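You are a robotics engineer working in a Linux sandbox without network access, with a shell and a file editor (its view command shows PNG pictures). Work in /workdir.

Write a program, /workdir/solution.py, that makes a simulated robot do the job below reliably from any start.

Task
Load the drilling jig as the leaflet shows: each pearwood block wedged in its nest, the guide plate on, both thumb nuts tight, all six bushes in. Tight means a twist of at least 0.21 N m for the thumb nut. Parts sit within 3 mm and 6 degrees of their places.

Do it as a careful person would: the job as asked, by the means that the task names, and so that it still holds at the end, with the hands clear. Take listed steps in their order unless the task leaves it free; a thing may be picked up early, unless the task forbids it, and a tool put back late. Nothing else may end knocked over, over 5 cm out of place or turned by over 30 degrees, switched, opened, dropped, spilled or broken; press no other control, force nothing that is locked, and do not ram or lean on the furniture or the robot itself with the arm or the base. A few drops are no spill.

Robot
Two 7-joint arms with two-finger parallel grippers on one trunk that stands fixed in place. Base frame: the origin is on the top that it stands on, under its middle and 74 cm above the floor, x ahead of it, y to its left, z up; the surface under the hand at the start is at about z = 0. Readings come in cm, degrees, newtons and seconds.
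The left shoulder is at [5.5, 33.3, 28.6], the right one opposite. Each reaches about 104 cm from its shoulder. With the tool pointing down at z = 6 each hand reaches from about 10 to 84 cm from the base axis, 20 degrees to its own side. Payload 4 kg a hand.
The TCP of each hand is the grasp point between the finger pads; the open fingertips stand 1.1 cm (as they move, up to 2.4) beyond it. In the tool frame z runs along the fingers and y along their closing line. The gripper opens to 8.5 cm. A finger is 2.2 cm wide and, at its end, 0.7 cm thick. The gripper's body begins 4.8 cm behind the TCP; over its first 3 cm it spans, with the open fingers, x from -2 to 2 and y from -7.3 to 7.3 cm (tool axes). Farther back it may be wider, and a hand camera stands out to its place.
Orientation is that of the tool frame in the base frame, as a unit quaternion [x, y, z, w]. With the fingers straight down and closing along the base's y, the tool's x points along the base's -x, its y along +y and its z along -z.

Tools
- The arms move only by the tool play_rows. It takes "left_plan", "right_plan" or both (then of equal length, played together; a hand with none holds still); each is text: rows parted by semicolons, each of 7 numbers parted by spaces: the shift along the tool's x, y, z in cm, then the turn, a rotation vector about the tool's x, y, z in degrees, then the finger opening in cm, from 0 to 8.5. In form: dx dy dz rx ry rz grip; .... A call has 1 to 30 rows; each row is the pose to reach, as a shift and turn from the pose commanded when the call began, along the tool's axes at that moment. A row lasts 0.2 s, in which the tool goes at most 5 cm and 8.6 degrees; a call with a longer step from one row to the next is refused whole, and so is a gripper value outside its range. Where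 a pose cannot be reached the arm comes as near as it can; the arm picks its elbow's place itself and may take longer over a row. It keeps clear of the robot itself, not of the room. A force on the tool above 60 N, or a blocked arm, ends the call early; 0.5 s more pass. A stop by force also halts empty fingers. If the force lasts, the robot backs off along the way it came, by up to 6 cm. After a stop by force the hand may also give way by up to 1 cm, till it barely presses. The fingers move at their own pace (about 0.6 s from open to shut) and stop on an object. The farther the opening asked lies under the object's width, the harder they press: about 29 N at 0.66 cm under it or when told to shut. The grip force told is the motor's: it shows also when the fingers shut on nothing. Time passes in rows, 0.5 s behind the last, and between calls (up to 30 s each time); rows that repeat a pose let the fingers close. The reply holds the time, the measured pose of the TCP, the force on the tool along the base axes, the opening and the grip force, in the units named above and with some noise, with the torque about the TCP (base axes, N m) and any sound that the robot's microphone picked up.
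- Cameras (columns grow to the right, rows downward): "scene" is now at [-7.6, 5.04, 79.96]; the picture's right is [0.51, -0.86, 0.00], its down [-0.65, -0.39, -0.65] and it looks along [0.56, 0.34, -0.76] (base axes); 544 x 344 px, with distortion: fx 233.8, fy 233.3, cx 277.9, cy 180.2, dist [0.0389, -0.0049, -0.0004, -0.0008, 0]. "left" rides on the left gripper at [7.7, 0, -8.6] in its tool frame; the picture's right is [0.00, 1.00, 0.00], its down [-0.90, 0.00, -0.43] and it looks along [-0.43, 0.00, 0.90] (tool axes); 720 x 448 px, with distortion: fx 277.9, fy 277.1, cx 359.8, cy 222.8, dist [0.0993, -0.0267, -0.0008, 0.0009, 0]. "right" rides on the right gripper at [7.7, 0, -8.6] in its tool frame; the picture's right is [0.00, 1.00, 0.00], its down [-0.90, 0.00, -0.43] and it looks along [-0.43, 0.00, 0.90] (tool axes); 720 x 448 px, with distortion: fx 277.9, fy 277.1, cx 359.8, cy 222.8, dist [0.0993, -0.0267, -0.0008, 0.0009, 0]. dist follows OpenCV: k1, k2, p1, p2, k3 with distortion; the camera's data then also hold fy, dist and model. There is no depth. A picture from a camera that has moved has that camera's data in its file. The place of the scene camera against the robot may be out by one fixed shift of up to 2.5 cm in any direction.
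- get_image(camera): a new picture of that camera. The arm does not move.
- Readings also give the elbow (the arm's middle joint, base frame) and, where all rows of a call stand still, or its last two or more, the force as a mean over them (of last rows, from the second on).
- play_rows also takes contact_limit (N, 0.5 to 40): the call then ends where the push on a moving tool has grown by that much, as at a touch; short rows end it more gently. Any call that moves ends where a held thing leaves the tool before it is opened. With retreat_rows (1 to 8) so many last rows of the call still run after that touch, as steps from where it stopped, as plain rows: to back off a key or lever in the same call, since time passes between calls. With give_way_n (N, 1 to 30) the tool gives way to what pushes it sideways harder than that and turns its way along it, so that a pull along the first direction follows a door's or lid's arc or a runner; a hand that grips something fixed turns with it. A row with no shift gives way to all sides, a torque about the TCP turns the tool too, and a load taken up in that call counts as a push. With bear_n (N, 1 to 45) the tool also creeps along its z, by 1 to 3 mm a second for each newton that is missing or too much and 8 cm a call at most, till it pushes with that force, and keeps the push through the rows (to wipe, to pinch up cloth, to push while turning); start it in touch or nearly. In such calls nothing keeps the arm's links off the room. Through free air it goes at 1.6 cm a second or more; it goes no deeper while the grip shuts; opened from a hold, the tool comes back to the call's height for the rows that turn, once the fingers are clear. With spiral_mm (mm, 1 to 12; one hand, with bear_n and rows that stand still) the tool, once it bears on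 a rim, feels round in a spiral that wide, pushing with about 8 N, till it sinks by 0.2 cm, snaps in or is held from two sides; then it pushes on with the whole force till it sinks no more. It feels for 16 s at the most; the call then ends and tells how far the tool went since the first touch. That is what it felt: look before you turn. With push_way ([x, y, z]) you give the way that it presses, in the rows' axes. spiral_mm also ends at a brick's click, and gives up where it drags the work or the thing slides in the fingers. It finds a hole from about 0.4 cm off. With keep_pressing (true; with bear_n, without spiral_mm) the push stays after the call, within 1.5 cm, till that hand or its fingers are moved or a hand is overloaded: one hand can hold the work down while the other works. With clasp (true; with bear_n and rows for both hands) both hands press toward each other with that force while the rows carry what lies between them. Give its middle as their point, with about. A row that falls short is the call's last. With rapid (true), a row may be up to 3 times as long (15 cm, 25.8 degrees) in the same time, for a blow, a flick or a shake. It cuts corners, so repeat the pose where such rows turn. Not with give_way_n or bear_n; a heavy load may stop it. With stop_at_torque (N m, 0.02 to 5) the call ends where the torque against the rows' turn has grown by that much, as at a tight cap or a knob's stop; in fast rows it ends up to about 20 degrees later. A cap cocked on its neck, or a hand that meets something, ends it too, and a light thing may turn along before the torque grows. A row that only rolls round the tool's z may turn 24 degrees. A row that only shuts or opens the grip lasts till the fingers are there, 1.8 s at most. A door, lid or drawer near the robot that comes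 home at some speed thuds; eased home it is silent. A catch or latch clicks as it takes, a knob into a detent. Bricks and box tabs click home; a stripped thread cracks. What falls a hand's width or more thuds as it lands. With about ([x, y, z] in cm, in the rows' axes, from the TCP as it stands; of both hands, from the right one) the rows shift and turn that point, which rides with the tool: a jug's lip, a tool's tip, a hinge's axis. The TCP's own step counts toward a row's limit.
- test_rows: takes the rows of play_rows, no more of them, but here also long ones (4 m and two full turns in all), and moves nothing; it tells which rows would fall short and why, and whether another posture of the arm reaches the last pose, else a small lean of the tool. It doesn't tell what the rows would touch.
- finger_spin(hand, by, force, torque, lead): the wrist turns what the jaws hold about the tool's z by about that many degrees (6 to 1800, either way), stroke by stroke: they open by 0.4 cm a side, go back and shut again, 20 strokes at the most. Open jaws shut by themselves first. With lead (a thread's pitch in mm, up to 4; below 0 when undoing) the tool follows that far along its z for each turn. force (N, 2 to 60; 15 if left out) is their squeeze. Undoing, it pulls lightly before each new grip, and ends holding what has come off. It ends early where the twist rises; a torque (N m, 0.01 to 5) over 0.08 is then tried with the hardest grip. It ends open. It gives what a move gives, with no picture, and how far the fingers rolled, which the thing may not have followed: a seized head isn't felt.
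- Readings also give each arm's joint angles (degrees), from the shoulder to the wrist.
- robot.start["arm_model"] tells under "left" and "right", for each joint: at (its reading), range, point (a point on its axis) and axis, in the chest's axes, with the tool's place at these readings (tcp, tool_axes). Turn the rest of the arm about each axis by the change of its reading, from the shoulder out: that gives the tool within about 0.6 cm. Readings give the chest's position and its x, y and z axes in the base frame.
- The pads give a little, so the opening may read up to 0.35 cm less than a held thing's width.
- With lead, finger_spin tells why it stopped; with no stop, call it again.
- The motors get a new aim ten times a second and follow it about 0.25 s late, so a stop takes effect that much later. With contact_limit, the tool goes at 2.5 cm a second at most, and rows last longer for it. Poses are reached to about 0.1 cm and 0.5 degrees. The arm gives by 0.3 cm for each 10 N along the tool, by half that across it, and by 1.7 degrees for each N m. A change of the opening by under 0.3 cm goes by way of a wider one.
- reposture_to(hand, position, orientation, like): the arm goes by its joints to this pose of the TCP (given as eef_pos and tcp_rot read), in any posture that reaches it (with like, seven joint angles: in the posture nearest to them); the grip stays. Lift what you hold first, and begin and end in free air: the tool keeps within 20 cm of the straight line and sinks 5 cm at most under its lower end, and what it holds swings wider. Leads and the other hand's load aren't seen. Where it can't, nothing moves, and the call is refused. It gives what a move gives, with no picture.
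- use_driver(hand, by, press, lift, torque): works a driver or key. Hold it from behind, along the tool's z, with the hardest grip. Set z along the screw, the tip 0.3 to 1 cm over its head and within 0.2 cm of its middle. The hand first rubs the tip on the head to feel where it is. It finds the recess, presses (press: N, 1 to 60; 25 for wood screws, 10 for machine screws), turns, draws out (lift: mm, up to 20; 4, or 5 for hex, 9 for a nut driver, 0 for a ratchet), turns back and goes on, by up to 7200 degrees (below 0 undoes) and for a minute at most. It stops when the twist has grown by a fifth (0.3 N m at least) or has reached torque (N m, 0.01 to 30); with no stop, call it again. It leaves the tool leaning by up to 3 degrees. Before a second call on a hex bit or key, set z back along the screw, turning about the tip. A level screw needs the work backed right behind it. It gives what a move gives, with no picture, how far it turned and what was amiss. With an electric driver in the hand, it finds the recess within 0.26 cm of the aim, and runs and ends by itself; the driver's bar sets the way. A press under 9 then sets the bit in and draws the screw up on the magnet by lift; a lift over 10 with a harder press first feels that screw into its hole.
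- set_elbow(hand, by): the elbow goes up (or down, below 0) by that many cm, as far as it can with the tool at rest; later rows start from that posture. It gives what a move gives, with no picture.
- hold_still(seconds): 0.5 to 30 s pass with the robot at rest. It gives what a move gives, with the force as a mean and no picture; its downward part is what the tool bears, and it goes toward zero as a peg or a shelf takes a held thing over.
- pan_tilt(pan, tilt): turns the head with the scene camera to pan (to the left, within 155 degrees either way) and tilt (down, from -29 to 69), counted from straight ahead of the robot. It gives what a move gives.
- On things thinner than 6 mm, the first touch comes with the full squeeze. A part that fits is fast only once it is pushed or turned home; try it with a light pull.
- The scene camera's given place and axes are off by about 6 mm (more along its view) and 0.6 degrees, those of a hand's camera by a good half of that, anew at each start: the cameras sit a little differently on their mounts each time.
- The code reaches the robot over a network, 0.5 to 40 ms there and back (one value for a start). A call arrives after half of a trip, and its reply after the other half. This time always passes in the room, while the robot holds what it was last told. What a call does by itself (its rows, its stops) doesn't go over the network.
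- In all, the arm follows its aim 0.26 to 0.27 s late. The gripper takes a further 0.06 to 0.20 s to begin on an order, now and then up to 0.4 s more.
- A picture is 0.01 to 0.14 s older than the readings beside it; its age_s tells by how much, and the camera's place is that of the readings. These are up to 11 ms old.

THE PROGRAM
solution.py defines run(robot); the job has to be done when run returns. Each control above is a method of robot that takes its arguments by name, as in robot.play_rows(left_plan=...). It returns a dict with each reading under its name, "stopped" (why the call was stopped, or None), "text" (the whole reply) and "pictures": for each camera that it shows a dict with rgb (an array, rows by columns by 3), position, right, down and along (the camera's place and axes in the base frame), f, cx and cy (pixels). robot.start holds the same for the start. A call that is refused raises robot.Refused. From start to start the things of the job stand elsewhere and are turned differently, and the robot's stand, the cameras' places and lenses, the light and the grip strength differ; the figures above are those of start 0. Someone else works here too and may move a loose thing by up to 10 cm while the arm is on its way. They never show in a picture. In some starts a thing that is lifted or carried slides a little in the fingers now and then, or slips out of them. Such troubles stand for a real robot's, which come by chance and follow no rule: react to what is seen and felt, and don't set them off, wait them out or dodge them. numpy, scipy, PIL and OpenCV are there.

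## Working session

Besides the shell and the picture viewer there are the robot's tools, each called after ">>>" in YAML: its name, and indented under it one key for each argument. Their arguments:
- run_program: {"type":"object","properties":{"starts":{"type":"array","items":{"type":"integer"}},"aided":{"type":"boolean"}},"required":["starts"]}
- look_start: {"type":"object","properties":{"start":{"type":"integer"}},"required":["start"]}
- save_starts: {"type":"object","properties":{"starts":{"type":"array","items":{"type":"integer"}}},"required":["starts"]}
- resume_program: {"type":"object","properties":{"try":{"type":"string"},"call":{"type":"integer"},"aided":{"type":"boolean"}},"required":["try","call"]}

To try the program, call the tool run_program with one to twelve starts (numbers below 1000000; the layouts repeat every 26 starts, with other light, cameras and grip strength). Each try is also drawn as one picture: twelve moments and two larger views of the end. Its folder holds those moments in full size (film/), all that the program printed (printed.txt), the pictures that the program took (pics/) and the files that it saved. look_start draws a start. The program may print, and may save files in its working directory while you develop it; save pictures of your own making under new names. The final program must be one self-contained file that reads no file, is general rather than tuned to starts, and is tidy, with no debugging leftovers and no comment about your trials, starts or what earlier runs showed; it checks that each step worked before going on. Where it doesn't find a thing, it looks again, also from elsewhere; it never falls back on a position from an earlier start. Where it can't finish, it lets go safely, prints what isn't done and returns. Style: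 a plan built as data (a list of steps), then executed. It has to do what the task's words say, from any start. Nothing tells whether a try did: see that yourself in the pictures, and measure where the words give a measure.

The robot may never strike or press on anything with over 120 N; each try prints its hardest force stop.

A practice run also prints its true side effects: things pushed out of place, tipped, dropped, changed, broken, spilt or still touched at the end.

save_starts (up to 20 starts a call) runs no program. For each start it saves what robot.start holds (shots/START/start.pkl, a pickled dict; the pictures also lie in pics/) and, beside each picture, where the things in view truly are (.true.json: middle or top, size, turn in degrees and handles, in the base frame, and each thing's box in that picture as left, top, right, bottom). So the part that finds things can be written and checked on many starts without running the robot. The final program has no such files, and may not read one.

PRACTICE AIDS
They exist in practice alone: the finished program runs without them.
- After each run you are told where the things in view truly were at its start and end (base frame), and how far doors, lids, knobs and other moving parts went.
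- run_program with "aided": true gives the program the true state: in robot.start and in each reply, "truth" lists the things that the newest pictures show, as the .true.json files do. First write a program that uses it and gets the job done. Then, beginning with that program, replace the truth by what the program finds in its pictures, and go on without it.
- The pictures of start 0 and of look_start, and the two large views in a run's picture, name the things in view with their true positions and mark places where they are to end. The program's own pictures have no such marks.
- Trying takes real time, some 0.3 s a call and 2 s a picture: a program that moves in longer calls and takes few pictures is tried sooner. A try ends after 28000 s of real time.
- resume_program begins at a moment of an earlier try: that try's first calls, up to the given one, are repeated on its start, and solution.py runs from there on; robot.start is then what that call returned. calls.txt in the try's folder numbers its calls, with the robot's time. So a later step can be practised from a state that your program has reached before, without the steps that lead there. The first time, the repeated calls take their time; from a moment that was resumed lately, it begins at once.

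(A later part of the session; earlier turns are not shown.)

```bash
cd /workdir; ls; wc -l src/*.py; cat src/a_geom.py src/b_models.py
```

```text
base.py
dev.py
ex1.py
ex2.py
ex3.py
ex4.py
ex5.py
ex6.py
grid.py
pics
runs
shots
solution.py
src
start0
t1.py
t2.py
t3.py
t4.py
t5.py
t6.py
tab.py
tri0.py
v
  185 src/a_geom.py
  160 src/b_models.py
  178 src/c_fit.py
  243 src/d_find.py
   97 src/e_arm.py
  863 total
import itertools
from functools import cached_property

import cv2
import numpy as np
from scipy import fft, ndimage
from scipy.spatial.transform import Rotation

# ---------------------------------------------------------------- geometry

EX, EY, EZ = np.eye(3)


def unit(v):
    return v / np.maximum(np.linalg.norm(v, axis=-1, keepdims=True), 1e-9)


def turn(axis, degrees):
    return cv2.Rodrigues(unit(np.asarray(axis, float)) * np.radians(degrees))[0]


def rotvec(R):
    return Rotation.from_matrix(R).as_rotvec(degrees=True)


def pose(R=np.eye(3), t=(0, 0, 0)):
    T = np.eye(4)
    T[:3, :3], T[:3, 3] = R, t
    return T


def inverse(T):
    return pose(T[:3, :3].T, -T[:3, :3].T @ T[:3, 3])


def carry(T, points):
    return np.asarray(points, float) @ T[:3, :3].T + T[:3, 3]


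def shifted(T, by):
    return pose(T[:3, :3], T[:3, 3] + by)


def nudged(T, step):
    """T shifted by step[:3] and turned about its own origin by step[3:] (radians)."""
    return pose(cv2.Rodrigues(np.array(step[3:6]))[0] @ T[:3, :3], T[:3, 3] + step[:3])


def angle(a, b):
    return np.degrees(np.arccos(np.clip(unit(a) @ unit(b), -1, 1)))


def bearing(v):
    return np.degrees(np.arctan2(v[1], v[0]))


def wrap(degrees, period=360):
    return (degrees + period / 2) % period - period / 2


def swing(a, b):
    """The smallest turn that takes direction a to direction b."""
    axis = np.cross(a, b)
    if np.linalg.norm(axis) < 1e-9:
        axis = np.cross(a, EX if abs(a[0]) < 0.9 else EY)
    return turn(axis, angle(a, b))


def rectangle(x0, x1, y0, y1, z):
    return np.array([(x0, y0, z), (x1, y0, z), (x1, y1, z), (x0, y1, z)], float)


class Shape:
    """A solid made of boxes and upright cylinders, with the edges that a camera sees on it."""

    def __init__(self, spacing=0.3):
        self.spacing = spacing
        self.boxes, self.rods = np.zeros((0, 6)), np.zeros((0, 5))
        self.points, self.tangents = np.zeros((0, 3)), np.zeros((0, 3))
        self.skin = np.zeros((0, 3))

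    def add_edge(self, points, tangents):
        self.points = np.vstack([self.points, points])
        self.tangents = np.vstack([self.tangents, tangents])

    def line(self, a, b):
        n = max(1, round(np.linalg.norm(b - a) / self.spacing))
        self.add_edge(a + np.outer((np.arange(n) + 0.5) / n, b - a), np.tile(unit(b - a), (n, 1)))

    def loft(self, *loops):
        """Edges round each loop of corners, and from each loop to the next."""
        for loop in loops:
            for a, b in zip(loop, np.roll(loop, 1, axis=0)):
                self.line(a, b)
        for lower, upper in zip(loops, loops[1:]):
            for a, b in zip(lower, upper):
                self.line(a, b)

    def ring(self, x, y, z, radius):
        n = max(8, round(2 * np.pi * radius / self.spacing))
        a = np.arange(n) * 2 * np.pi / n
        self.add_edge(np.c_[x + radius * np.cos(a), y + radius * np.sin(a), np.full(n, z)],
                      np.c_[-np.sin(a), np.cos(a), np.zeros(n)])

    def box(self, x0, x1, y0, y1, z0, z1, edges=True):
        low, high = np.sort([(x0, y0, z0), (x1, y1, z1)], axis=0)
        self.boxes = np.vstack([self.boxes, np.r_[(low + high) / 2, (high - low) / 2]])
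        if edges:
            self.loft(rectangle(x0, x1, y0, y1, z0), rectangle(x0, x1, y0, y1, z1))

    def rod(self, x, y, radius, z0, z1, rims=(True, True)):
        self.rods = np.vstack([self.rods, (x, y, (z0 + z1) / 2, radius, (z1 - z0) / 2)])
        for z, shown in zip((z0, z1), rims):
            if shown:
                self.ring(x, y, z, radius)

    def finish(self, gap=0.35):
        """Covers the surface with points, for clearance checks."""
        def steps(half):
            return np.linspace(-half, half, int(2 * half / gap) + 2)
        skin = []
        for box in self.boxes:
            grid = np.stack(np.meshgrid(*map(steps, box[3:])), -1).reshape(-1, 3)
            skin.append(box[:3] + grid[(np.abs(grid) > box[3:] - 1e-6).any(axis=1)])
        for x, y, z, radius, half in self.rods:
            for r in np.linspace(radius, 0, int(radius / gap) + 2):
                a, h = np.meshgrid(np.linspace(0, 2 * np.pi, int(7 * r / gap) + 4, endpoint=False),
                                   steps(half) if r == radius else (-half, half))
                skin.append(np.c_[x + r * np.cos(a.ravel()), y + r * np.sin(a.ravel()), z + h.ravel()])
        self.skin = np.vstack(skin)
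        self.radius = np.linalg.norm(self.skin, axis=1).max()
        return self

    def depth(self, R):
        """How far the solid reaches below its origin when it is turned by R."""
        return -(self.skin @ R[2]).min()

    def outline(self, eye):
        """Edge points and their tangents, with the cylinders' limbs as seen from eye."""
        points, tangents = [self.points], [self.tangents]
        for x, y, z, radius, half in self.rods:
            away = np.hypot(eye[0] - x, eye[1] - y)
            if away > radius:
                n = max(1, round(2 * half / self.spacing))
                heights = z + half * ((2 * np.arange(n) + 1) / n - 1)
                for side in (-1, 1):
                    a = np.arctan2(eye[1] - y, eye[0] - x) + side * np.arccos(radius / away)
                    points.append(np.c_[np.full(n, x + radius * np.cos(a)), np.full(n, y + radius * np.sin(a)), heights])
                    tangents.append(np.tile(EZ, (n, 1)))
        return np.vstack(points), np.vstack(tangents)

    def hides(self, points, eye, grow):
        """Which of the points the solid, grown by so much, hides from eye."""
        ray = eye - points
        ray = np.where(np.abs(ray) < 1e-9, 1e-9, ray)[:, None]
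        hidden = np.zeros(len(points), bool)
        if len(self.boxes):
            middle = (self.boxes[:, :3] - points[:, None]) / ray
            half = (self.boxes[:, 3:] + grow) / np.abs(ray)
            hidden |= (np.maximum((middle - half).max(2), 0) < np.minimum((middle + half).min(2), 1)).any(1)
        if len(self.rods):
            to = self.rods[:, :3] - points[:, None]
            length = (ray[..., :2] ** 2).sum(2)
            middle = (to[..., :2] * ray[..., :2]).sum(2) / length
            square = middle ** 2 - ((to[..., :2] ** 2).sum(2) - (self.rods[:, 3] + grow) ** 2) / length
            half = np.sqrt(np.maximum(square, 0))
            level, rise = to[..., 2] / ray[..., 2], (self.rods[:, 4] + grow) / np.abs(ray[..., 2])
            enter = np.maximum(np.maximum(middle - half, level - rise), 0)
            hidden |= (enter < np.minimum(np.minimum(middle + half, level + rise), 1)).any(1)
        return hidden

    def distance(self, points):
        """Signed distance of each point from the solid."""
        def gap(q):
            return np.sqrt((np.maximum(q, 0) ** 2).sum(2)) + np.minimum(q.max(2), 0)
        best = np.full(len(points), np.inf)
        if len(self.boxes):
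            best = gap(np.abs(points[:, None] - self.boxes[:, :3]) - self.boxes[:, 3:]).min(1)
        if len(self.rods):
            to = points[:, None] - self.rods[:, :3]
            q = np.stack([np.hypot(to[..., 0], to[..., 1]), np.abs(to[..., 2])], 2) - self.rods[:, 3:]
            best = np.minimum(best, gap(q).min(1))
        return best


# ---------------------------------------------------------------- the kit and the hand (cm)

# The jig's frame lies on the bench midway between the studs; x points away from the label.
STUD_Y, SHOULDER_Z, STUD_TOP = 14.0, 6.05, 8.1
POCKET_X = (-3.98, 1.57)
NESTS = ((8.5, 1.35, 1.2, 2.4), (3.2, 2.3, 3.1, 4.3),
         (-3.2, 2.3, 3.1, 4.3), (-8.5, 1.35, 1.2, 2.4))    # y, half width, floor, rim
SMALL_HOLES, LARGE_HOLES = (4.45, 1.95, -1.95, -4.45), (8.5, -8.5)


def jig_shape():
    s = Shape(0.5)
    s.box(-5.9, 3.4, -16.5, 16.5, 0, 0.8, edges=False)
    s.loft(rectangle(-5.9, 3.4, -16.5, 16.5, 0.8))
    x0, x1 = POCKET_X
    for y, half, floor, rim in NESTS:
        outer = (-4.72, 2.33, y - half - 0.68, y + half + 0.68)
        s.box(*outer, 0.7, floor, edges=False)
        s.box(outer[0], x0, *outer[2:], 0.7, rim, edges=False)
        s.box(x1, outer[1], *outer[2:], 0.7, rim, edges=False)
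        s.box(*outer[:3], y - half, 0.7, rim, edges=False)
        s.box(*outer[:2], y + half, outer[3], 0.7, rim, edges=False)
        s.loft(rectangle(*outer, 0.8), rectangle(*outer, rim))
        s.loft(rectangle(x0, x1, y - half, y + half, rim))
    for y in (STUD_Y, -STUD_Y):
        s.rod(0, y, 0.9, 0.8, SHOULDER_Z, rims=(False, True))
        s.rod(0, y, 0.4, SHOULDER_Z, STUD_TOP, rims=(False, False))
    return s.finish()


def plate_shape():
    s = Shape(0.3)
    s.box(-1.9, 1.9, -15.8, 15.8, -0.5, 0.5)
    for holes, radius in ((SMALL_HOLES, 0.53), (LARGE_HOLES, 1.13), ((STUD_Y, -STUD_Y), 0.48)):
        for y in holes:
            s.ring(0, y, 0.5, radius)
    return s.finish()


def board_shape(length, width, height, pegs=()):
    s = Shape(0.4)
    s.box(-length / 2, length / 2, -width / 2, width / 2, 0, height, edges=False)
    s.loft(rectangle(-length / 2, length / 2, -width / 2, width / 2, height))
    for x, y in pegs:
        s.rod(x, y, 0.8, height, height + 0.45, rims=(False, False))
        s.rod(x, y, 0.35, height, height + 1.4, rims=(False, False))
    return s.finish()


def stand_shape():
    """The plate's rest, about the middle of the plate that lies on it."""
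    s = Shape()
    s.box(-0.8, 0.8, -11, 11, -1.7, -1.2, edges=False)
    for y in (-11, 11):
        s.box(-2.7, 2.7, y - 0.7, y + 0.7, -1.7, -0.5, edges=False)
    return s.finish()


def leaflet_shape():
    """An easel about the middle of its front edge; x points to its back."""
    s = Shape(0.8)
    for z in np.arange(0, 26.5, 1.5):
        s.box((z + 1.5) * 0.57, z * 0.57 + 2.5, -20.8, 20.8, z, z + 1.5, edges=False)
    s.box(0.3, 19.3, -20.8, 20.8, 0, 0.1, edges=False)
    s.line(np.array([0, -21, 0.1]), np.array([0, 21, 0.1]))
    for y in (-21, 21):
        s.line(np.array([0, y, 0.1]), np.array([19.3, y, 0.1]))
        s.line(np.array([0, y, 0.1]), np.array([15.1, y, 26.5]))
    return s.finish(0.5)


def headed_shape(head, head_height, shank, shank_height, bore):
    """A bush or a nut about its middle, with z toward the head."""
    s = Shape(0.2)
    top = (head_height + shank_height) / 2
    s.rod(0, 0, head, top - head_height, top)
    s.rod(0, 0, shank, -top, top - head_height, rims=(True, False))
    s.ring(0, 0, top, bore)
    s.ring(0, 0, -top, bore)
    return s.finish()


def block_shape():
    s = Shape(0.3)
    s.box(-2.25, 2.25, -2.25, 2.25, -1.3, 1.3)
    return s.finish()


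def wedge_shape():
    """The wedge about its middle: x across its thickness, z toward its head."""
    s = Shape(0.2)
    s.box(-0.5, 0.5, -1.2, 1.2, -1.5, 2.0, edges=False)
    s.box(-0.3, 0.3, -1.2, 1.2, -2.0, -1.4, edges=False)
    s.loft(rectangle(-0.3, 0.3, -1.2, 1.2, -2.0), rectangle(-0.5, 0.5, -1.2, 1.2, -1.5),
           rectangle(-0.5, 0.5, -1.2, 1.2, 2.0))
    return s.finish()


SHAPES = {
    'jig': jig_shape(), 'plate': plate_shape(), 'block': block_shape(), 'wedge': wedge_shape(),
    'small bush': headed_shape(0.8, 1.2, 0.5, 1.0, 0.25),
    'large bush': headed_shape(1.5, 1.2, 1.1, 1.0, 0.9),
    'nut': headed_shape(1.4, 1.0, 0.9, 0.5, 0.45),
    'nut board': board_shape(19, 10, 1.8, pegs=((7.1, 2.5), (7.1, -2.5))),
    'stand': stand_shape(), 'leaflet': leaflet_shape(),
}


AXES = [sign * axis for axis in (EZ, EX, EY) for sign in (1, -1)]
ROUND_RESTS = [EZ, -EZ] + [turn(EZ, yaw)[:, 0] for yaw in range(0, 360, 5)]
RESTS = {'block': AXES, 'wedge': AXES, 'plate': AXES[:2],    # which of a part's directions may point up at rest
         'nut': ROUND_RESTS, 'small bush': ROUND_RESTS, 'large bush': ROUND_RESTS}


def fingertip(opening):
    """How far the fingertips stand beyond the TCP."""
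    return np.sqrt(5.71 ** 2 - (opening / 2 - 0.5) ** 2) - 3.28


def hand_shape(opening, with_camera=True):
    s = Shape()
    tip, gap = fingertip(opening), opening / 2
    for side in (-1, 1):
        for half, y0, y1, z0, z1 in ((1.1, gap, gap + 0.7, tip - 3.8, tip),
                                     (0.8, gap + 0.7, gap + 1.3, tip - 3.8, tip - 0.55),
                                     (1.4, gap, gap + 1.9, tip - 4.4, tip - 3.7),
                                     (1.5, gap, gap + 3.3, tip - 5.6, tip - 4.3),
                                     (1.9, max(gap - 2.6, 0), max(gap + 3.3, 4.8), -7, tip - 5.6),
                                     (1.9, 0, max(gap + 3.3, 6.5), -9.4, -4.9)):
            s.box(-half, half, side * y0, side * y1, z0, z1, edges=False)
    if with_camera:
        s.box(-5.4, 3.8, -3.8, 3.8, -14, -8.4, edges=False)
        s.box(3.8, 10.1, -1.5, 1.5, -14, -8.4, edges=False)
        s.box(-4.7, 8.5, -4.7, 4.7, -32, -13, edges=False)
    return s


MOUNT = pose(turn(EY, -25.5) @ turn(EZ, 90), (7.7, 0, -8.68))    # the camera in the tool's frame


class Thing:
    def __init__(self, kind, T, shape=None):
        self.kind, self.T, self.shape = kind, T, shape or SHAPES[kind]
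        self.score, self.seen, self.tries = 0.0, 0, 0

    @property
    def at(self):
        return self.T[:3, 3]

    def skin(self):
        return carry(self.T, self.shape.skin)

    def distance(self, points):
        return self.shape.distance(carry(inverse(self.T), points))

    def hides(self, points, eye, grow):
        back = inverse(self.T)
        return self.shape.hides(carry(back, points), carry(back, eye), grow)
```

```bash
cd /workdir; cat src/c_fit.py src/d_find.py
```

```text
# ---------------------------------------------------------------- pictures and edge fitting

def sample(image, uv):
    """The image's values at an array of pixel positions."""
    flat = uv.reshape(-1, 2).astype(np.float32)
    n = len(flat)
    flat = np.pad(flat, ((0, -n % 512 if n else 512), (0, 0))).reshape(-1, 512, 2)
    values = cv2.remap(image, flat, None, cv2.INTER_LINEAR, borderMode=cv2.BORDER_REPLICATE)
    return values.reshape(-1, *image.shape[2:])[:n].reshape(uv.shape[:-1] + image.shape[2:])


def gradients(rgb):
    """The edges' size (relative change per pixel) and twice the angle of their normal."""
    dx, dy = (cv2.Scharr(rgb, cv2.CV_32F, *order, scale=1 / 32) for order in ((1, 0), (0, 1)))
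    a, b = (dx * dx - dy * dy).mean(2), (2 * dx * dy).mean(2)
    return np.hypot(a, b) ** 0.5 / (rgb.mean(2) + 75), np.arctan2(b, a)


class Camera:
    """What all pictures of the hand camera share: its place on the hand and the bench's colour in it."""

    def __init__(self):
        self.error = np.zeros(6)
        self.bench = np.full(3, 150.0)

    def mount(self):
        return MOUNT @ nudged(np.eye(4), self.error)


class View:
    def __init__(self, picture, opening, camera):
        self.camera = camera
        self.rgb = cv2.GaussianBlur(picture['rgb'].astype(np.float32), (0, 0), 0.6)
        u, _, vt = np.linalg.svd(np.array([picture['right'], picture['down'], picture['along']], float).T)
        self.tool = pose(u @ vt, picture['position']) @ inverse(MOUNT)
        self.focal = np.array([picture['f'], picture.get('fy', picture['f'])])
        self.centre = np.array([picture['cx'], picture['cy']])
        self.dist = np.array(picture.get('dist', np.zeros(5)), float)
        self.size = np.array(self.rgb.shape[1::-1])
        self.hand = Thing('hand', self.tool, hand_shape(opening, with_camera=False))
        self.strengths = {}
        self.update()

    @cached_property
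    def clear(self):
        """One where the hand does not cover the picture."""
        mask = np.zeros(self.rgb.shape[:2], np.uint8)
        mask[3:-3, 3:-3] = 1
        lattice = np.array(list(itertools.product((-1, 0, 1), repeat=3)))
        for box in self.hand.shape.boxes:
            uv = self.project(carry(self.tool, box[:3] + lattice * (box[3:] + 0.2)))
            cv2.fillConvexPoly(mask, cv2.convexHull(np.round(uv).astype(np.int32)), 0)
        return mask.astype(np.float32)

    def strength(self, shrink):
        """How near each pixel of the shrunk picture is to an edge, for eight directions of the edge's normal."""
        if shrink not in self.strengths:
            size, direction = gradients(cv2.resize(self.rgb, tuple(self.size // shrink), interpolation=cv2.INTER_AREA))
            size = size * (size > 0.75 * cv2.dilate(size, np.ones((2, 2))))
            distinct, maps = size ** 2 / (size ** 2 + 0.02 ** 2), []
            for k in range(8):
                match = (distinct * np.maximum(np.cos(direction - k * np.pi / 4), 0) ** 2).astype(np.float32)
                maps.append(cv2.GaussianBlur(0.5 * match + 0.5 * cv2.dilate(match, np.ones((3, 3))), (0, 0), 0.6))
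            self.strengths[shrink] = (255 * np.array(maps)).astype(np.uint8)
        return self.strengths[shrink]

    def update(self):
        self.T = self.tool @ self.camera.mount()
        self.eye = self.T[:3, 3]

    def project(self, points):
        """Pixel positions; points far outside the field of view land outside the picture."""
        q = (points - self.eye) @ self.T[:3, :3]
        depth = np.maximum(q[..., 2], 1e-3)
        x, y = q[..., 0] / depth, q[..., 1] / depth
        k1, k2, p1, p2, k3 = self.dist
        rr = np.minimum(x * x + y * y, 2.4)
        gain = 1 + rr * (k1 + rr * (k2 + rr * k3))
        xy = np.clip(x * y, -2, 2)
        u = x * gain + 2 * p1 * xy + p2 * (rr + 2 * np.minimum(x * x, 2.4))
        v = y * gain + 2 * p2 * xy + p1 * (rr + 2 * np.minimum(y * y, 2.4))
        return np.clip(np.stack([u, v], -1), -9, 9) * self.focal + self.centre

    def inside(self, uv, border=4):
        return ((uv > border) & (uv < self.size - 1 - border)).all(-1)

    def sees(self, points, things=(), in_hand=False):
        """Which points are in the picture and hidden neither by the hand nor by the things."""
        uv = self.project(points)
        seen = self.inside(uv) if in_hand else sample(self.clear, uv) > 0.99
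        for thing, grow in [(self.hand, -0.06)] * in_hand + [(t, -0.02) for t in things]:
            if seen.any():
                seen[seen] = ~thing.hides(points[seen], self.eye, grow)
        return seen

    def edges(self, thing, others=(), in_hand=False):
        """The thing's visible edge points and tangents, in its own frame."""
        points, tangents = thing.shape.outline(carry(inverse(thing.T), self.eye))
        placed = carry(thing.T, points)
        seen = self.sees(placed, [thing, *others], in_hand)
        seen &= np.abs((unit(placed - self.eye) * (tangents @ thing.T[:3, :3].T)).sum(1)) < 0.97
        return points[seen], tangents[seen]

    def normals(self, points, tangents):
        uv = self.project(points)
        along = unit(self.project(points + 0.02 * tangents) - uv)
        return uv, along[..., ::-1] * (-1, 1)

    def find_edges(self, uv, normal, window):
        """Looks along each normal for an edge: its offset in pixels and how distinct it is (0 to 1)."""
        offsets = np.arange(-window - 1.5, window + 1.51, 0.5)
        line = uv[:, None] + offsets[:, None] * normal[:, None]
        along = normal[:, None, ::-1] * (-1, 1)
        strip = [sample(self.rgb, line + k * along) for k in (-1, 0, 1)]
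        profile = sum(strip) / 3
        level = 1.5 + 0.02 * profile.mean(2)[:, 1:-1]
        across = np.sqrt(((profile[:, 2:] - profile[:, :-2]) ** 2).mean(2)) / level
        lengthwise = np.sqrt(((strip[2] - strip[0])[:, 1:-1] ** 2).mean(2)) / (2 * level)
        before, here, after = across[:, :-2], across[:, 1:-1], across[:, 2:]
        offsets = offsets[2:-2]
        clear = np.maximum(here - 1.2 * lengthwise[:, 1:-1], 0)
        merit = (here >= before) * (here > after) * np.sqrt(clear) * np.exp(-0.8 * (offsets / window) ** 2)
        pick = np.arange(len(uv)), merit.argmax(1)
        bend = np.minimum(before[pick] - 2 * here[pick] + after[pick], -1e-6)
        offset = offsets[pick[1]] + np.clip(0.25 * (before[pick] - after[pick]) / bend, -0.3, 0.3)
        return offset, (merit[pick] > 0) * clear[pick] ** 2 / (clear[pick] ** 2 + 1)


FREE = np.array([0.1, 0.1, 0.1, 1, 1, 1])          # weights that hold a pose to its first guess
LEVEL = np.array([0.1, 0.1, 0.1, 1e9, 1e9, 1])
ON_BENCH = np.array([0.1, 0.1, 1e7, 1e9, 1e9, 1])
MOUNT_WEIGHT = np.array([10, 10, 10, 3e4, 3e4, 3e4])


def fit(thing, views, others=(), windows=(5, 3, 2, 1.5), hold=FREE, in_hand=False, calibrate=False):
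    """Moves the thing (and, to calibrate, the camera's mount) till its edges lie on the pictures' edges.

    Sets and returns the share of its visible edges that the pictures bear out."""
    moved = np.zeros(6)
    thing.score = thing.seen = 0
    for stage, window in enumerate(windows):
        if stage in (0, len(windows) // 2):
            edges = [view.edges(thing, others, in_hand) for view in views]
        matches = []
        for view, (points, tangents) in zip(views, edges):
            if len(points) > 3:
                uv, normal = view.normals(carry(thing.T, points), tangents @ thing.T[:3, :3].T)
                offset, weight = view.find_edges(uv, normal, window)
                matches.append((view, points, uv + offset[:, None] * normal, normal, weight))
        if not matches:
            return 0
        weight = np.concatenate([m[4] for m in matches])
        for _ in range(3):
            rows, misses = [], []
            for view, points, target, normal, _ in matches:
                placed = carry(thing.T, points)
                q = (placed - view.eye) @ view.T[:3, :3]
                g = np.c_[normal, -(normal * q[:, :2]).sum(1) / q[:, 2]] * (view.focal[0] / q[:, 2:])
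                gw = g @ view.T[:3, :3].T
                rows.append(np.c_[gw, np.cross(placed - thing.at, gw), -g, -np.cross(q, g)])
                misses.append(((target - view.project(placed)) * normal).sum(1))
            n = 12 if calibrate else 6
            J, miss = np.vstack(rows)[:, :n], np.concatenate(misses)
            w = weight / (1 + (miss / (0.35 * window)) ** 2)
            prior = np.r_[hold, MOUNT_WEIGHT][:n]
            offset = np.r_[moved, views[0].camera.error][:n]
            step = np.linalg.solve(J.T @ (J * w[:, None]) + np.diag(prior), J.T @ (w * miss) - prior * offset)
            thing.T = nudged(thing.T, step)
            moved += step[:6]
            if calibrate:
                views[0].camera.error += step[6:]
                for view in views:
                    view.update()
    thing.seen = len(miss)
    thing.score = float(np.mean(weight * np.exp(-0.5 * (miss / 0.8) ** 2)))
    return thing.score


# ---------------------------------------------------------------- finding things

# For each part: log(green/red), log(blue/green) and log brightness against the bench, and their spreads.
COLOURS = {
    'block': ((-0.49, -0.53, -0.4), (0.11, 0.17, 0.9)),
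    'wedge': ((0.40, 0.47, -0.6), (0.16, 0.15, 0.9)),
    'nut': ((-0.24, -0.88, -0.3), (0.16, 0.32, 0.9)),
    'large bush': ((0.04, 0.08, -1.0), (0.10, 0.11, 0.5)),
    'small bush': ((0.01, 0.02, -0.2), (0.10, 0.13, 0.9)),
}
OUTLINES = {'block': (1.2, 3.4), 'wedge': (0.4, 2.4), 'nut': (0.8, 1.8),
            'large bush': (1.0, 2.0), 'small bush': (0.6, 1.3)}    # how far from its middle a part's outline runs


def tints(rgb, camera):
    r, g, b = np.moveaxis(np.log((rgb + 4) / (camera.bench + 4).astype(np.float32)), -1, 0)
    return g - r, b - g, (r + g + b) / 3


def colour_match(kind, tint):
    return np.exp(-0.5 * sum(((value - middle) / spread) ** 2 for value, middle, spread in zip(tint, *COLOURS[kind])))


class Grid:
    """A rectangular patch of the bench, in square cells."""

    def __init__(self, low, high, cell):
        self.low, self.cell = np.array(low[:2], float), cell
        self.shape = tuple(np.ceil((np.array(high[:2]) - self.low) / cell).astype(int))

    def place(self, i, j, z):
        return np.stack(np.broadcast_arrays(self.low[0] + i * self.cell, self.low[1] + j * self.cell, z), -1)

    def points(self, z):
        return self.place(*np.indices(self.shape), z)

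    def index(self, points):
        ij = np.clip(np.rint((points[..., :2] - self.low) / self.cell), 0, np.array(self.shape) - 1).astype(int)
        return ij[..., 0], ij[..., 1]


class Overview:
    """Pictures laid flat over the bench, so that they can be compared at any height."""
    PLANE = 1.2

    def __init__(self, views, low, high, kinds):
        self.views, self.grid, self.kinds = views, Grid(low, high, 0.2), list(kinds)
        points = self.grid.points(self.PLANE)
        self.flats = [self.flatten(view, points) for view in views]

    def flatten(self, view, points):
        uv = view.project(points)
        rgb = sample(cv2.GaussianBlur(view.rgb, (0, 0), 0.7), uv)
        weight = cv2.erode(sample(view.clear, uv), np.ones((3, 3))) * (25 / np.linalg.norm(points - view.eye, axis=2)) ** 2
        size, direction = gradients(rgb)
        size = np.maximum(size - 0.6 * cv2.GaussianBlur(size, (0, 0), 3), 0)
        distinct = size ** 2 / (size ** 2 + 0.02 ** 2)
        tint = tints(rgb, view.camera)
        solid = (cv2.morphologyEx((distinct > 0.4).astype(np.uint8), cv2.MORPH_CLOSE, np.ones((4, 4))) > 0)
        solid |= (np.hypot(*tint[:2]) > 0.2) | (tint[2] < -1.2)
        _, patch = cv2.connectedComponents((~solid).astype(np.uint8), connectivity=4)
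        solid |= np.bincount(patch.ravel())[patch] * self.grid.cell ** 2 < 20
        layers = [np.ones_like(size), solid, distinct * np.cos(direction), distinct * np.sin(direction)]
        facing = [distinct * np.maximum(np.cos(direction - k * np.pi / 2), 0) for k in range(4)]
        for kind in self.kinds:
            near, far = np.array(OUTLINES[kind]) / self.grid.cell
            enclosed, n = 0, int(far) + 1
            for k in range(8):
                ray, way = np.zeros((2 * n + 1, 2 * n + 1), np.uint8), turn(EZ, 45 * k)[:2, 0]
                cv2.line(ray, *(tuple(np.rint(n + r * way).astype(int)) for r in (near, far)), 1)
                enclosed = enclosed + np.sqrt(cv2.dilate(facing[k % 4], ray, borderValue=0)) / 8
            colour = cv2.GaussianBlur(colour_match(kind, tint), (0, 0), 0.25 * (near + far) / 1.5)
            layers.append(colour * enclosed ** (4 if 'bush' in kind else 1))
        return (np.dstack(layers) * weight[..., None]).astype(np.float16)

    def at(self, z):
        """Averages over the pictures, at height z: not bench, edge direction (two layers), and a layer for each kind."""
        total = 0
        for view, flat in zip(self.views, self.flats):
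            scale = (view.eye[2] - self.PLANE) / max(view.eye[2] - z, 1)
            i, j = (1 - scale) * (view.eye[:2] - self.grid.low) / self.grid.cell
            total = total + cv2.warpAffine(flat.astype(np.float32), np.array([[scale, 0, j], [0, scale, i]]),
                                           flat.shape[1::-1], flags=cv2.INTER_LINEAR | cv2.WARP_INVERSE_MAP)
        return total[..., 1:] / (total[..., :1] + 0.03)

    def peaks(self, scores, count, apart):
        """The best cells of a stack of score maps that lie apart from each other, as (score, layer, i, j)."""
        best, found = scores.max(0), []
        for _ in range(count):
            i, j = np.unravel_index(best.argmax(), best.shape)
            found.append((best[i, j], scores[:, i, j].argmax(), i, j))
            cv2.circle(best, (int(j), int(i)), round(apart), -1, -1)
        return found

    def large_things(self, kind, count, z=0.0):
        """Likely poses of a level thing, from the match of its level edges at each turn."""
        shape = SHAPES[kind]
        level = (np.abs(shape.tangents[:, 2]) < 0.01) & (shape.points[:, 2] >= 0)
        points, tangents = shape.points[level], shape.tangents[level]
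        heights = np.round(points[:, 2], 1)
        cell, rows, columns = 2 * self.grid.cell, self.grid.shape[0] // 2, self.grid.shape[1] // 2
        size = [fft.next_fast_len(n + int(shape.radius / cell)) for n in (rows, columns)]
        fields = {}
        for height in np.unique(heights):
            field = cv2.GaussianBlur(self.at(z + height)[..., 1:3], (0, 0), 1.2)[::2, ::2]
            fields[height] = fft.fft2(field[..., 0] + 1j * field[..., 1], size)
        yaws = np.arange(-90, 90, min(60 / shape.radius ** 1.2, 10))
        scores = np.zeros((len(yaws), rows, columns), np.float32)
        for k, yaw in enumerate(yaws):
            R, product = turn(EZ, yaw), 0
            ij, along = np.rint(points @ R.T / cell).astype(int), tangents @ R.T
            for height, field in fields.items():
                pattern, m = np.zeros(size, np.complex64), heights == height
                np.add.at(pattern, (ij[m, 0], ij[m, 1]), (along[m, 0] - 1j * along[m, 1]) ** 2)
                product = product + field * fft.fft2(pattern).conj()
            scores[k] = fft.ifft2(product).real[:rows, :columns] / len(points)
        return [Thing(kind, pose(turn(EZ, yaws[k]), self.grid.place(2 * i, 2 * j, z)))
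                for _, k, i, j in self.peaks(scores, count, 1.5 / cell)]

    def spots(self, heights, count):
        """For each kind, the places where a part of that kind may have its middle."""
        layers = np.array([self.at(z)[..., 3:] for z in heights])
        return {kind: [(score, self.grid.place(i, j, heights[k]))
                       for score, k, i, j in self.peaks(layers[..., n], count, 0.8 * OUTLINES[kind][1] / self.grid.cell + 2)]
                for n, kind in enumerate(self.kinds)}


def attitudes(kind, resting):
    """The ways a part may be turned: those in which it rests on a level top, or else those in which it leans."""
    if kind == 'block':
        tilts = [(EX, 0, 90), (EX, 90, 180)] if resting else [(EX, 22, 360), (EX, 45, 360), (EX, 68, 360)]
    elif kind == 'wedge':
        tilts = ([(EY, 0, 180), (EY, 90, 360), (EX, 90, 360), (EY, 180, 180)] if resting else
                 [(axis, tilt, 360) for axis in (EX, EY) for tilt in (25, 60, 120, 155)])
    else:
        tilts = ([(EX, 0, 1), (EX, 90, 360), (EX, 180, 1)] if resting else
                 [(EX, tilt, 360) for tilt in (20, 42, 66, 114, 138, 160)])
    step = (15 if resting else 20) if kind in ('block', 'wedge') else 30
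    return [turn(EZ, yaw) @ turn(axis, tilt) for axis, tilt, period in tilts for yaw in range(0, period, step)]


def best_views(at, views, others, count=4):
    """The nearest pictures that show a place."""
    probes = at + np.array([(0.8, 0, 0.4), (-0.8, 0, 0.4), (0, 0.8, 0.4), (0, -0.8, 0.4)])
    shares = [view.sees(probes, others).mean() for view in views]
    order = np.argsort([np.linalg.norm(view.eye - at) / (share + 0.01) for view, share in zip(views, shares)])
    return [views[k] for k in order[:count] if shares[k] > 0.3]


def match(kind, at, turns, views, others, levels):
    """Tries each turn of a part at all places near `at`; returns the parts so placed, best first."""
    steps = np.arange(-1, 1.01, 0.2)
    places = at + np.stack(np.meshgrid(steps, steps, np.arange(-1.2, 1.21, 0.2)), -1).reshape(-1, 3)
    tables = []
    for view in views:
        shrink = 2 if np.linalg.norm(view.eye - at) < 19 else 1
        strength = view.strength(shrink)
        moves = np.rint((view.project(places) - view.project(at)) / shrink).astype(np.int32)
        moves, which = np.unique(moves[:, 1] * strength.shape[2] + moves[:, 0], return_inverse=True)
        tables.append((view, shrink, strength, moves, which))
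    parts = []
    for R in turns:
        part, total, count = Thing(kind, pose(R, at)), np.zeros(len(places)), 20
        for view, shrink, strength, moves, which in tables:
            points, tangents = view.edges(part, others)
            uv, normal = view.normals(carry(part.T, points[::2]), tangents[::2] @ R.T)
            u, v = np.rint((uv.T + 0.5) / shrink - 0.5).astype(np.int32)
            k = np.rint(np.arctan2(normal[:, 1], normal[:, 0]) * 8 / np.pi).astype(np.int32) % 8
            cells = (k * strength.shape[1] + v) * strength.shape[2] + u
            total += strength.take(moves[:, None] + cells, mode='clip').sum(1)[which] / 255
            count += len(cells)
        bottom = places[:, 2] - part.shape.depth(R)
        total *= (bottom > -0.3) * np.where(np.abs(bottom[:, None] - levels).min(1) < 0.21, 1, 0.8)
        part.T, part.score = pose(R, places[total.argmax()]), total.max() / count
        parts.append(part)
    return sorted(parts, key=lambda part: -part.score)


def colour_share(part, views, others):
    """How well the pictures show the part's colour where it is thought to be."""
    points = carry(part.T, 0.75 * part.shape.skin[::7])
    values = [colour_match(part.kind, tints(sample(view.rgb, view.project(points[view.sees(points, others)])), view.camera))
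              for view in views]
    return np.concatenate(values).sum() / (1 + sum(map(len, values)))


def in_the_way(at, views, things):
    """The things that may hide something near a place."""
    probes = at + np.array(list(itertools.product((-2, 0, 2), (-2, 0, 2), (-1, 1))), float)
    return [thing for thing in things if any(thing.hides(probes, view.eye, 0.8).any() for view in views)]


def rate(part, views, others, windows=(3, 2, 1.5), hold=FREE):
    """Fits the part, and weighs the fit by its colour, by the amount of evidence and by whether it could lie so."""
    fit(part, views, others, windows, hold)
    skin = part.skin()[::2]
    gaps = np.min([skin[:, 2]] + [thing.distance(skin) for thing in others], axis=0)
    sunk = np.mean(gaps < (-0.6 if part.kind == 'nut' else -0.25))
    afloat = np.clip(gaps[skin[:, 2] < skin[:, 2].min() + 0.4].min() - 0.2, 0, 0.6)
    part.score *= colour_share(part, views, others) ** 0.4 * part.seen / (part.seen + 25) * np.exp(-4 * sunk - 0.7 * afloat)
    return part


def levels_near(kind, at, things):
    """The heights on which a part near `at` may rest; a nut's boss may sit in a hole."""
    levels = [0.0]
    for thing in things:
        skin = thing.skin()
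        heights, counts = np.unique(skin[np.linalg.norm((skin - at)[:, :2], axis=1) < 1.3, 2].round(2), return_counts=True)
        levels += list(heights[counts > 14])
    return np.array(levels + [level - 0.5 for level in levels[1:] if kind == 'nut'])


def identify(kind, at, views, things, thorough=False):
    """The pose of a part near `at` that suits the pictures best, or None if they do not show the place."""
    views = best_views(at, views, things)
    if not views:
        return None
    others = in_the_way(at, views, things)
    levels = levels_near(kind, at, others)
    guesses = match(kind, at, attitudes(kind, True), views, others, levels)[:3]
    if thorough:
        guesses += match(kind, at, attitudes(kind, False), views, others, levels)[:4]
    best = max((rate(part, views, others) for part in guesses), key=lambda part: part.score)
    if thorough and kind != 'block':
        reverse = rate(Thing(kind, best.T @ pose(turn(EY, 180))), views, others)
        best = max(best, reverse, key=lambda part: part.score)
    return levelled(best, views, others, levels)


def levelled(part, views, others, levels):
    """The part put flat on what it stands on, if it is nearly so and the pictures agree."""
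    R = part.T[:3, :3]
    up = min(RESTS[part.kind], key=lambda up: angle(R @ up, EZ))
    if angle(R @ up, EZ) > 12:
        return part
    R = swing(R @ up, EZ) @ R
    heights = np.r_[levels + part.shape.depth(R), part.at[2]]
    z = heights[(np.abs(heights - part.at[2]) + np.r_[0 * levels, 0.25]).argmin()]
    flat = rate(Thing(part.kind, pose(R, (*part.at[:2], z))), views, others, hold=ON_BENCH)
    return flat if flat.score > 0.88 * part.score else part
```

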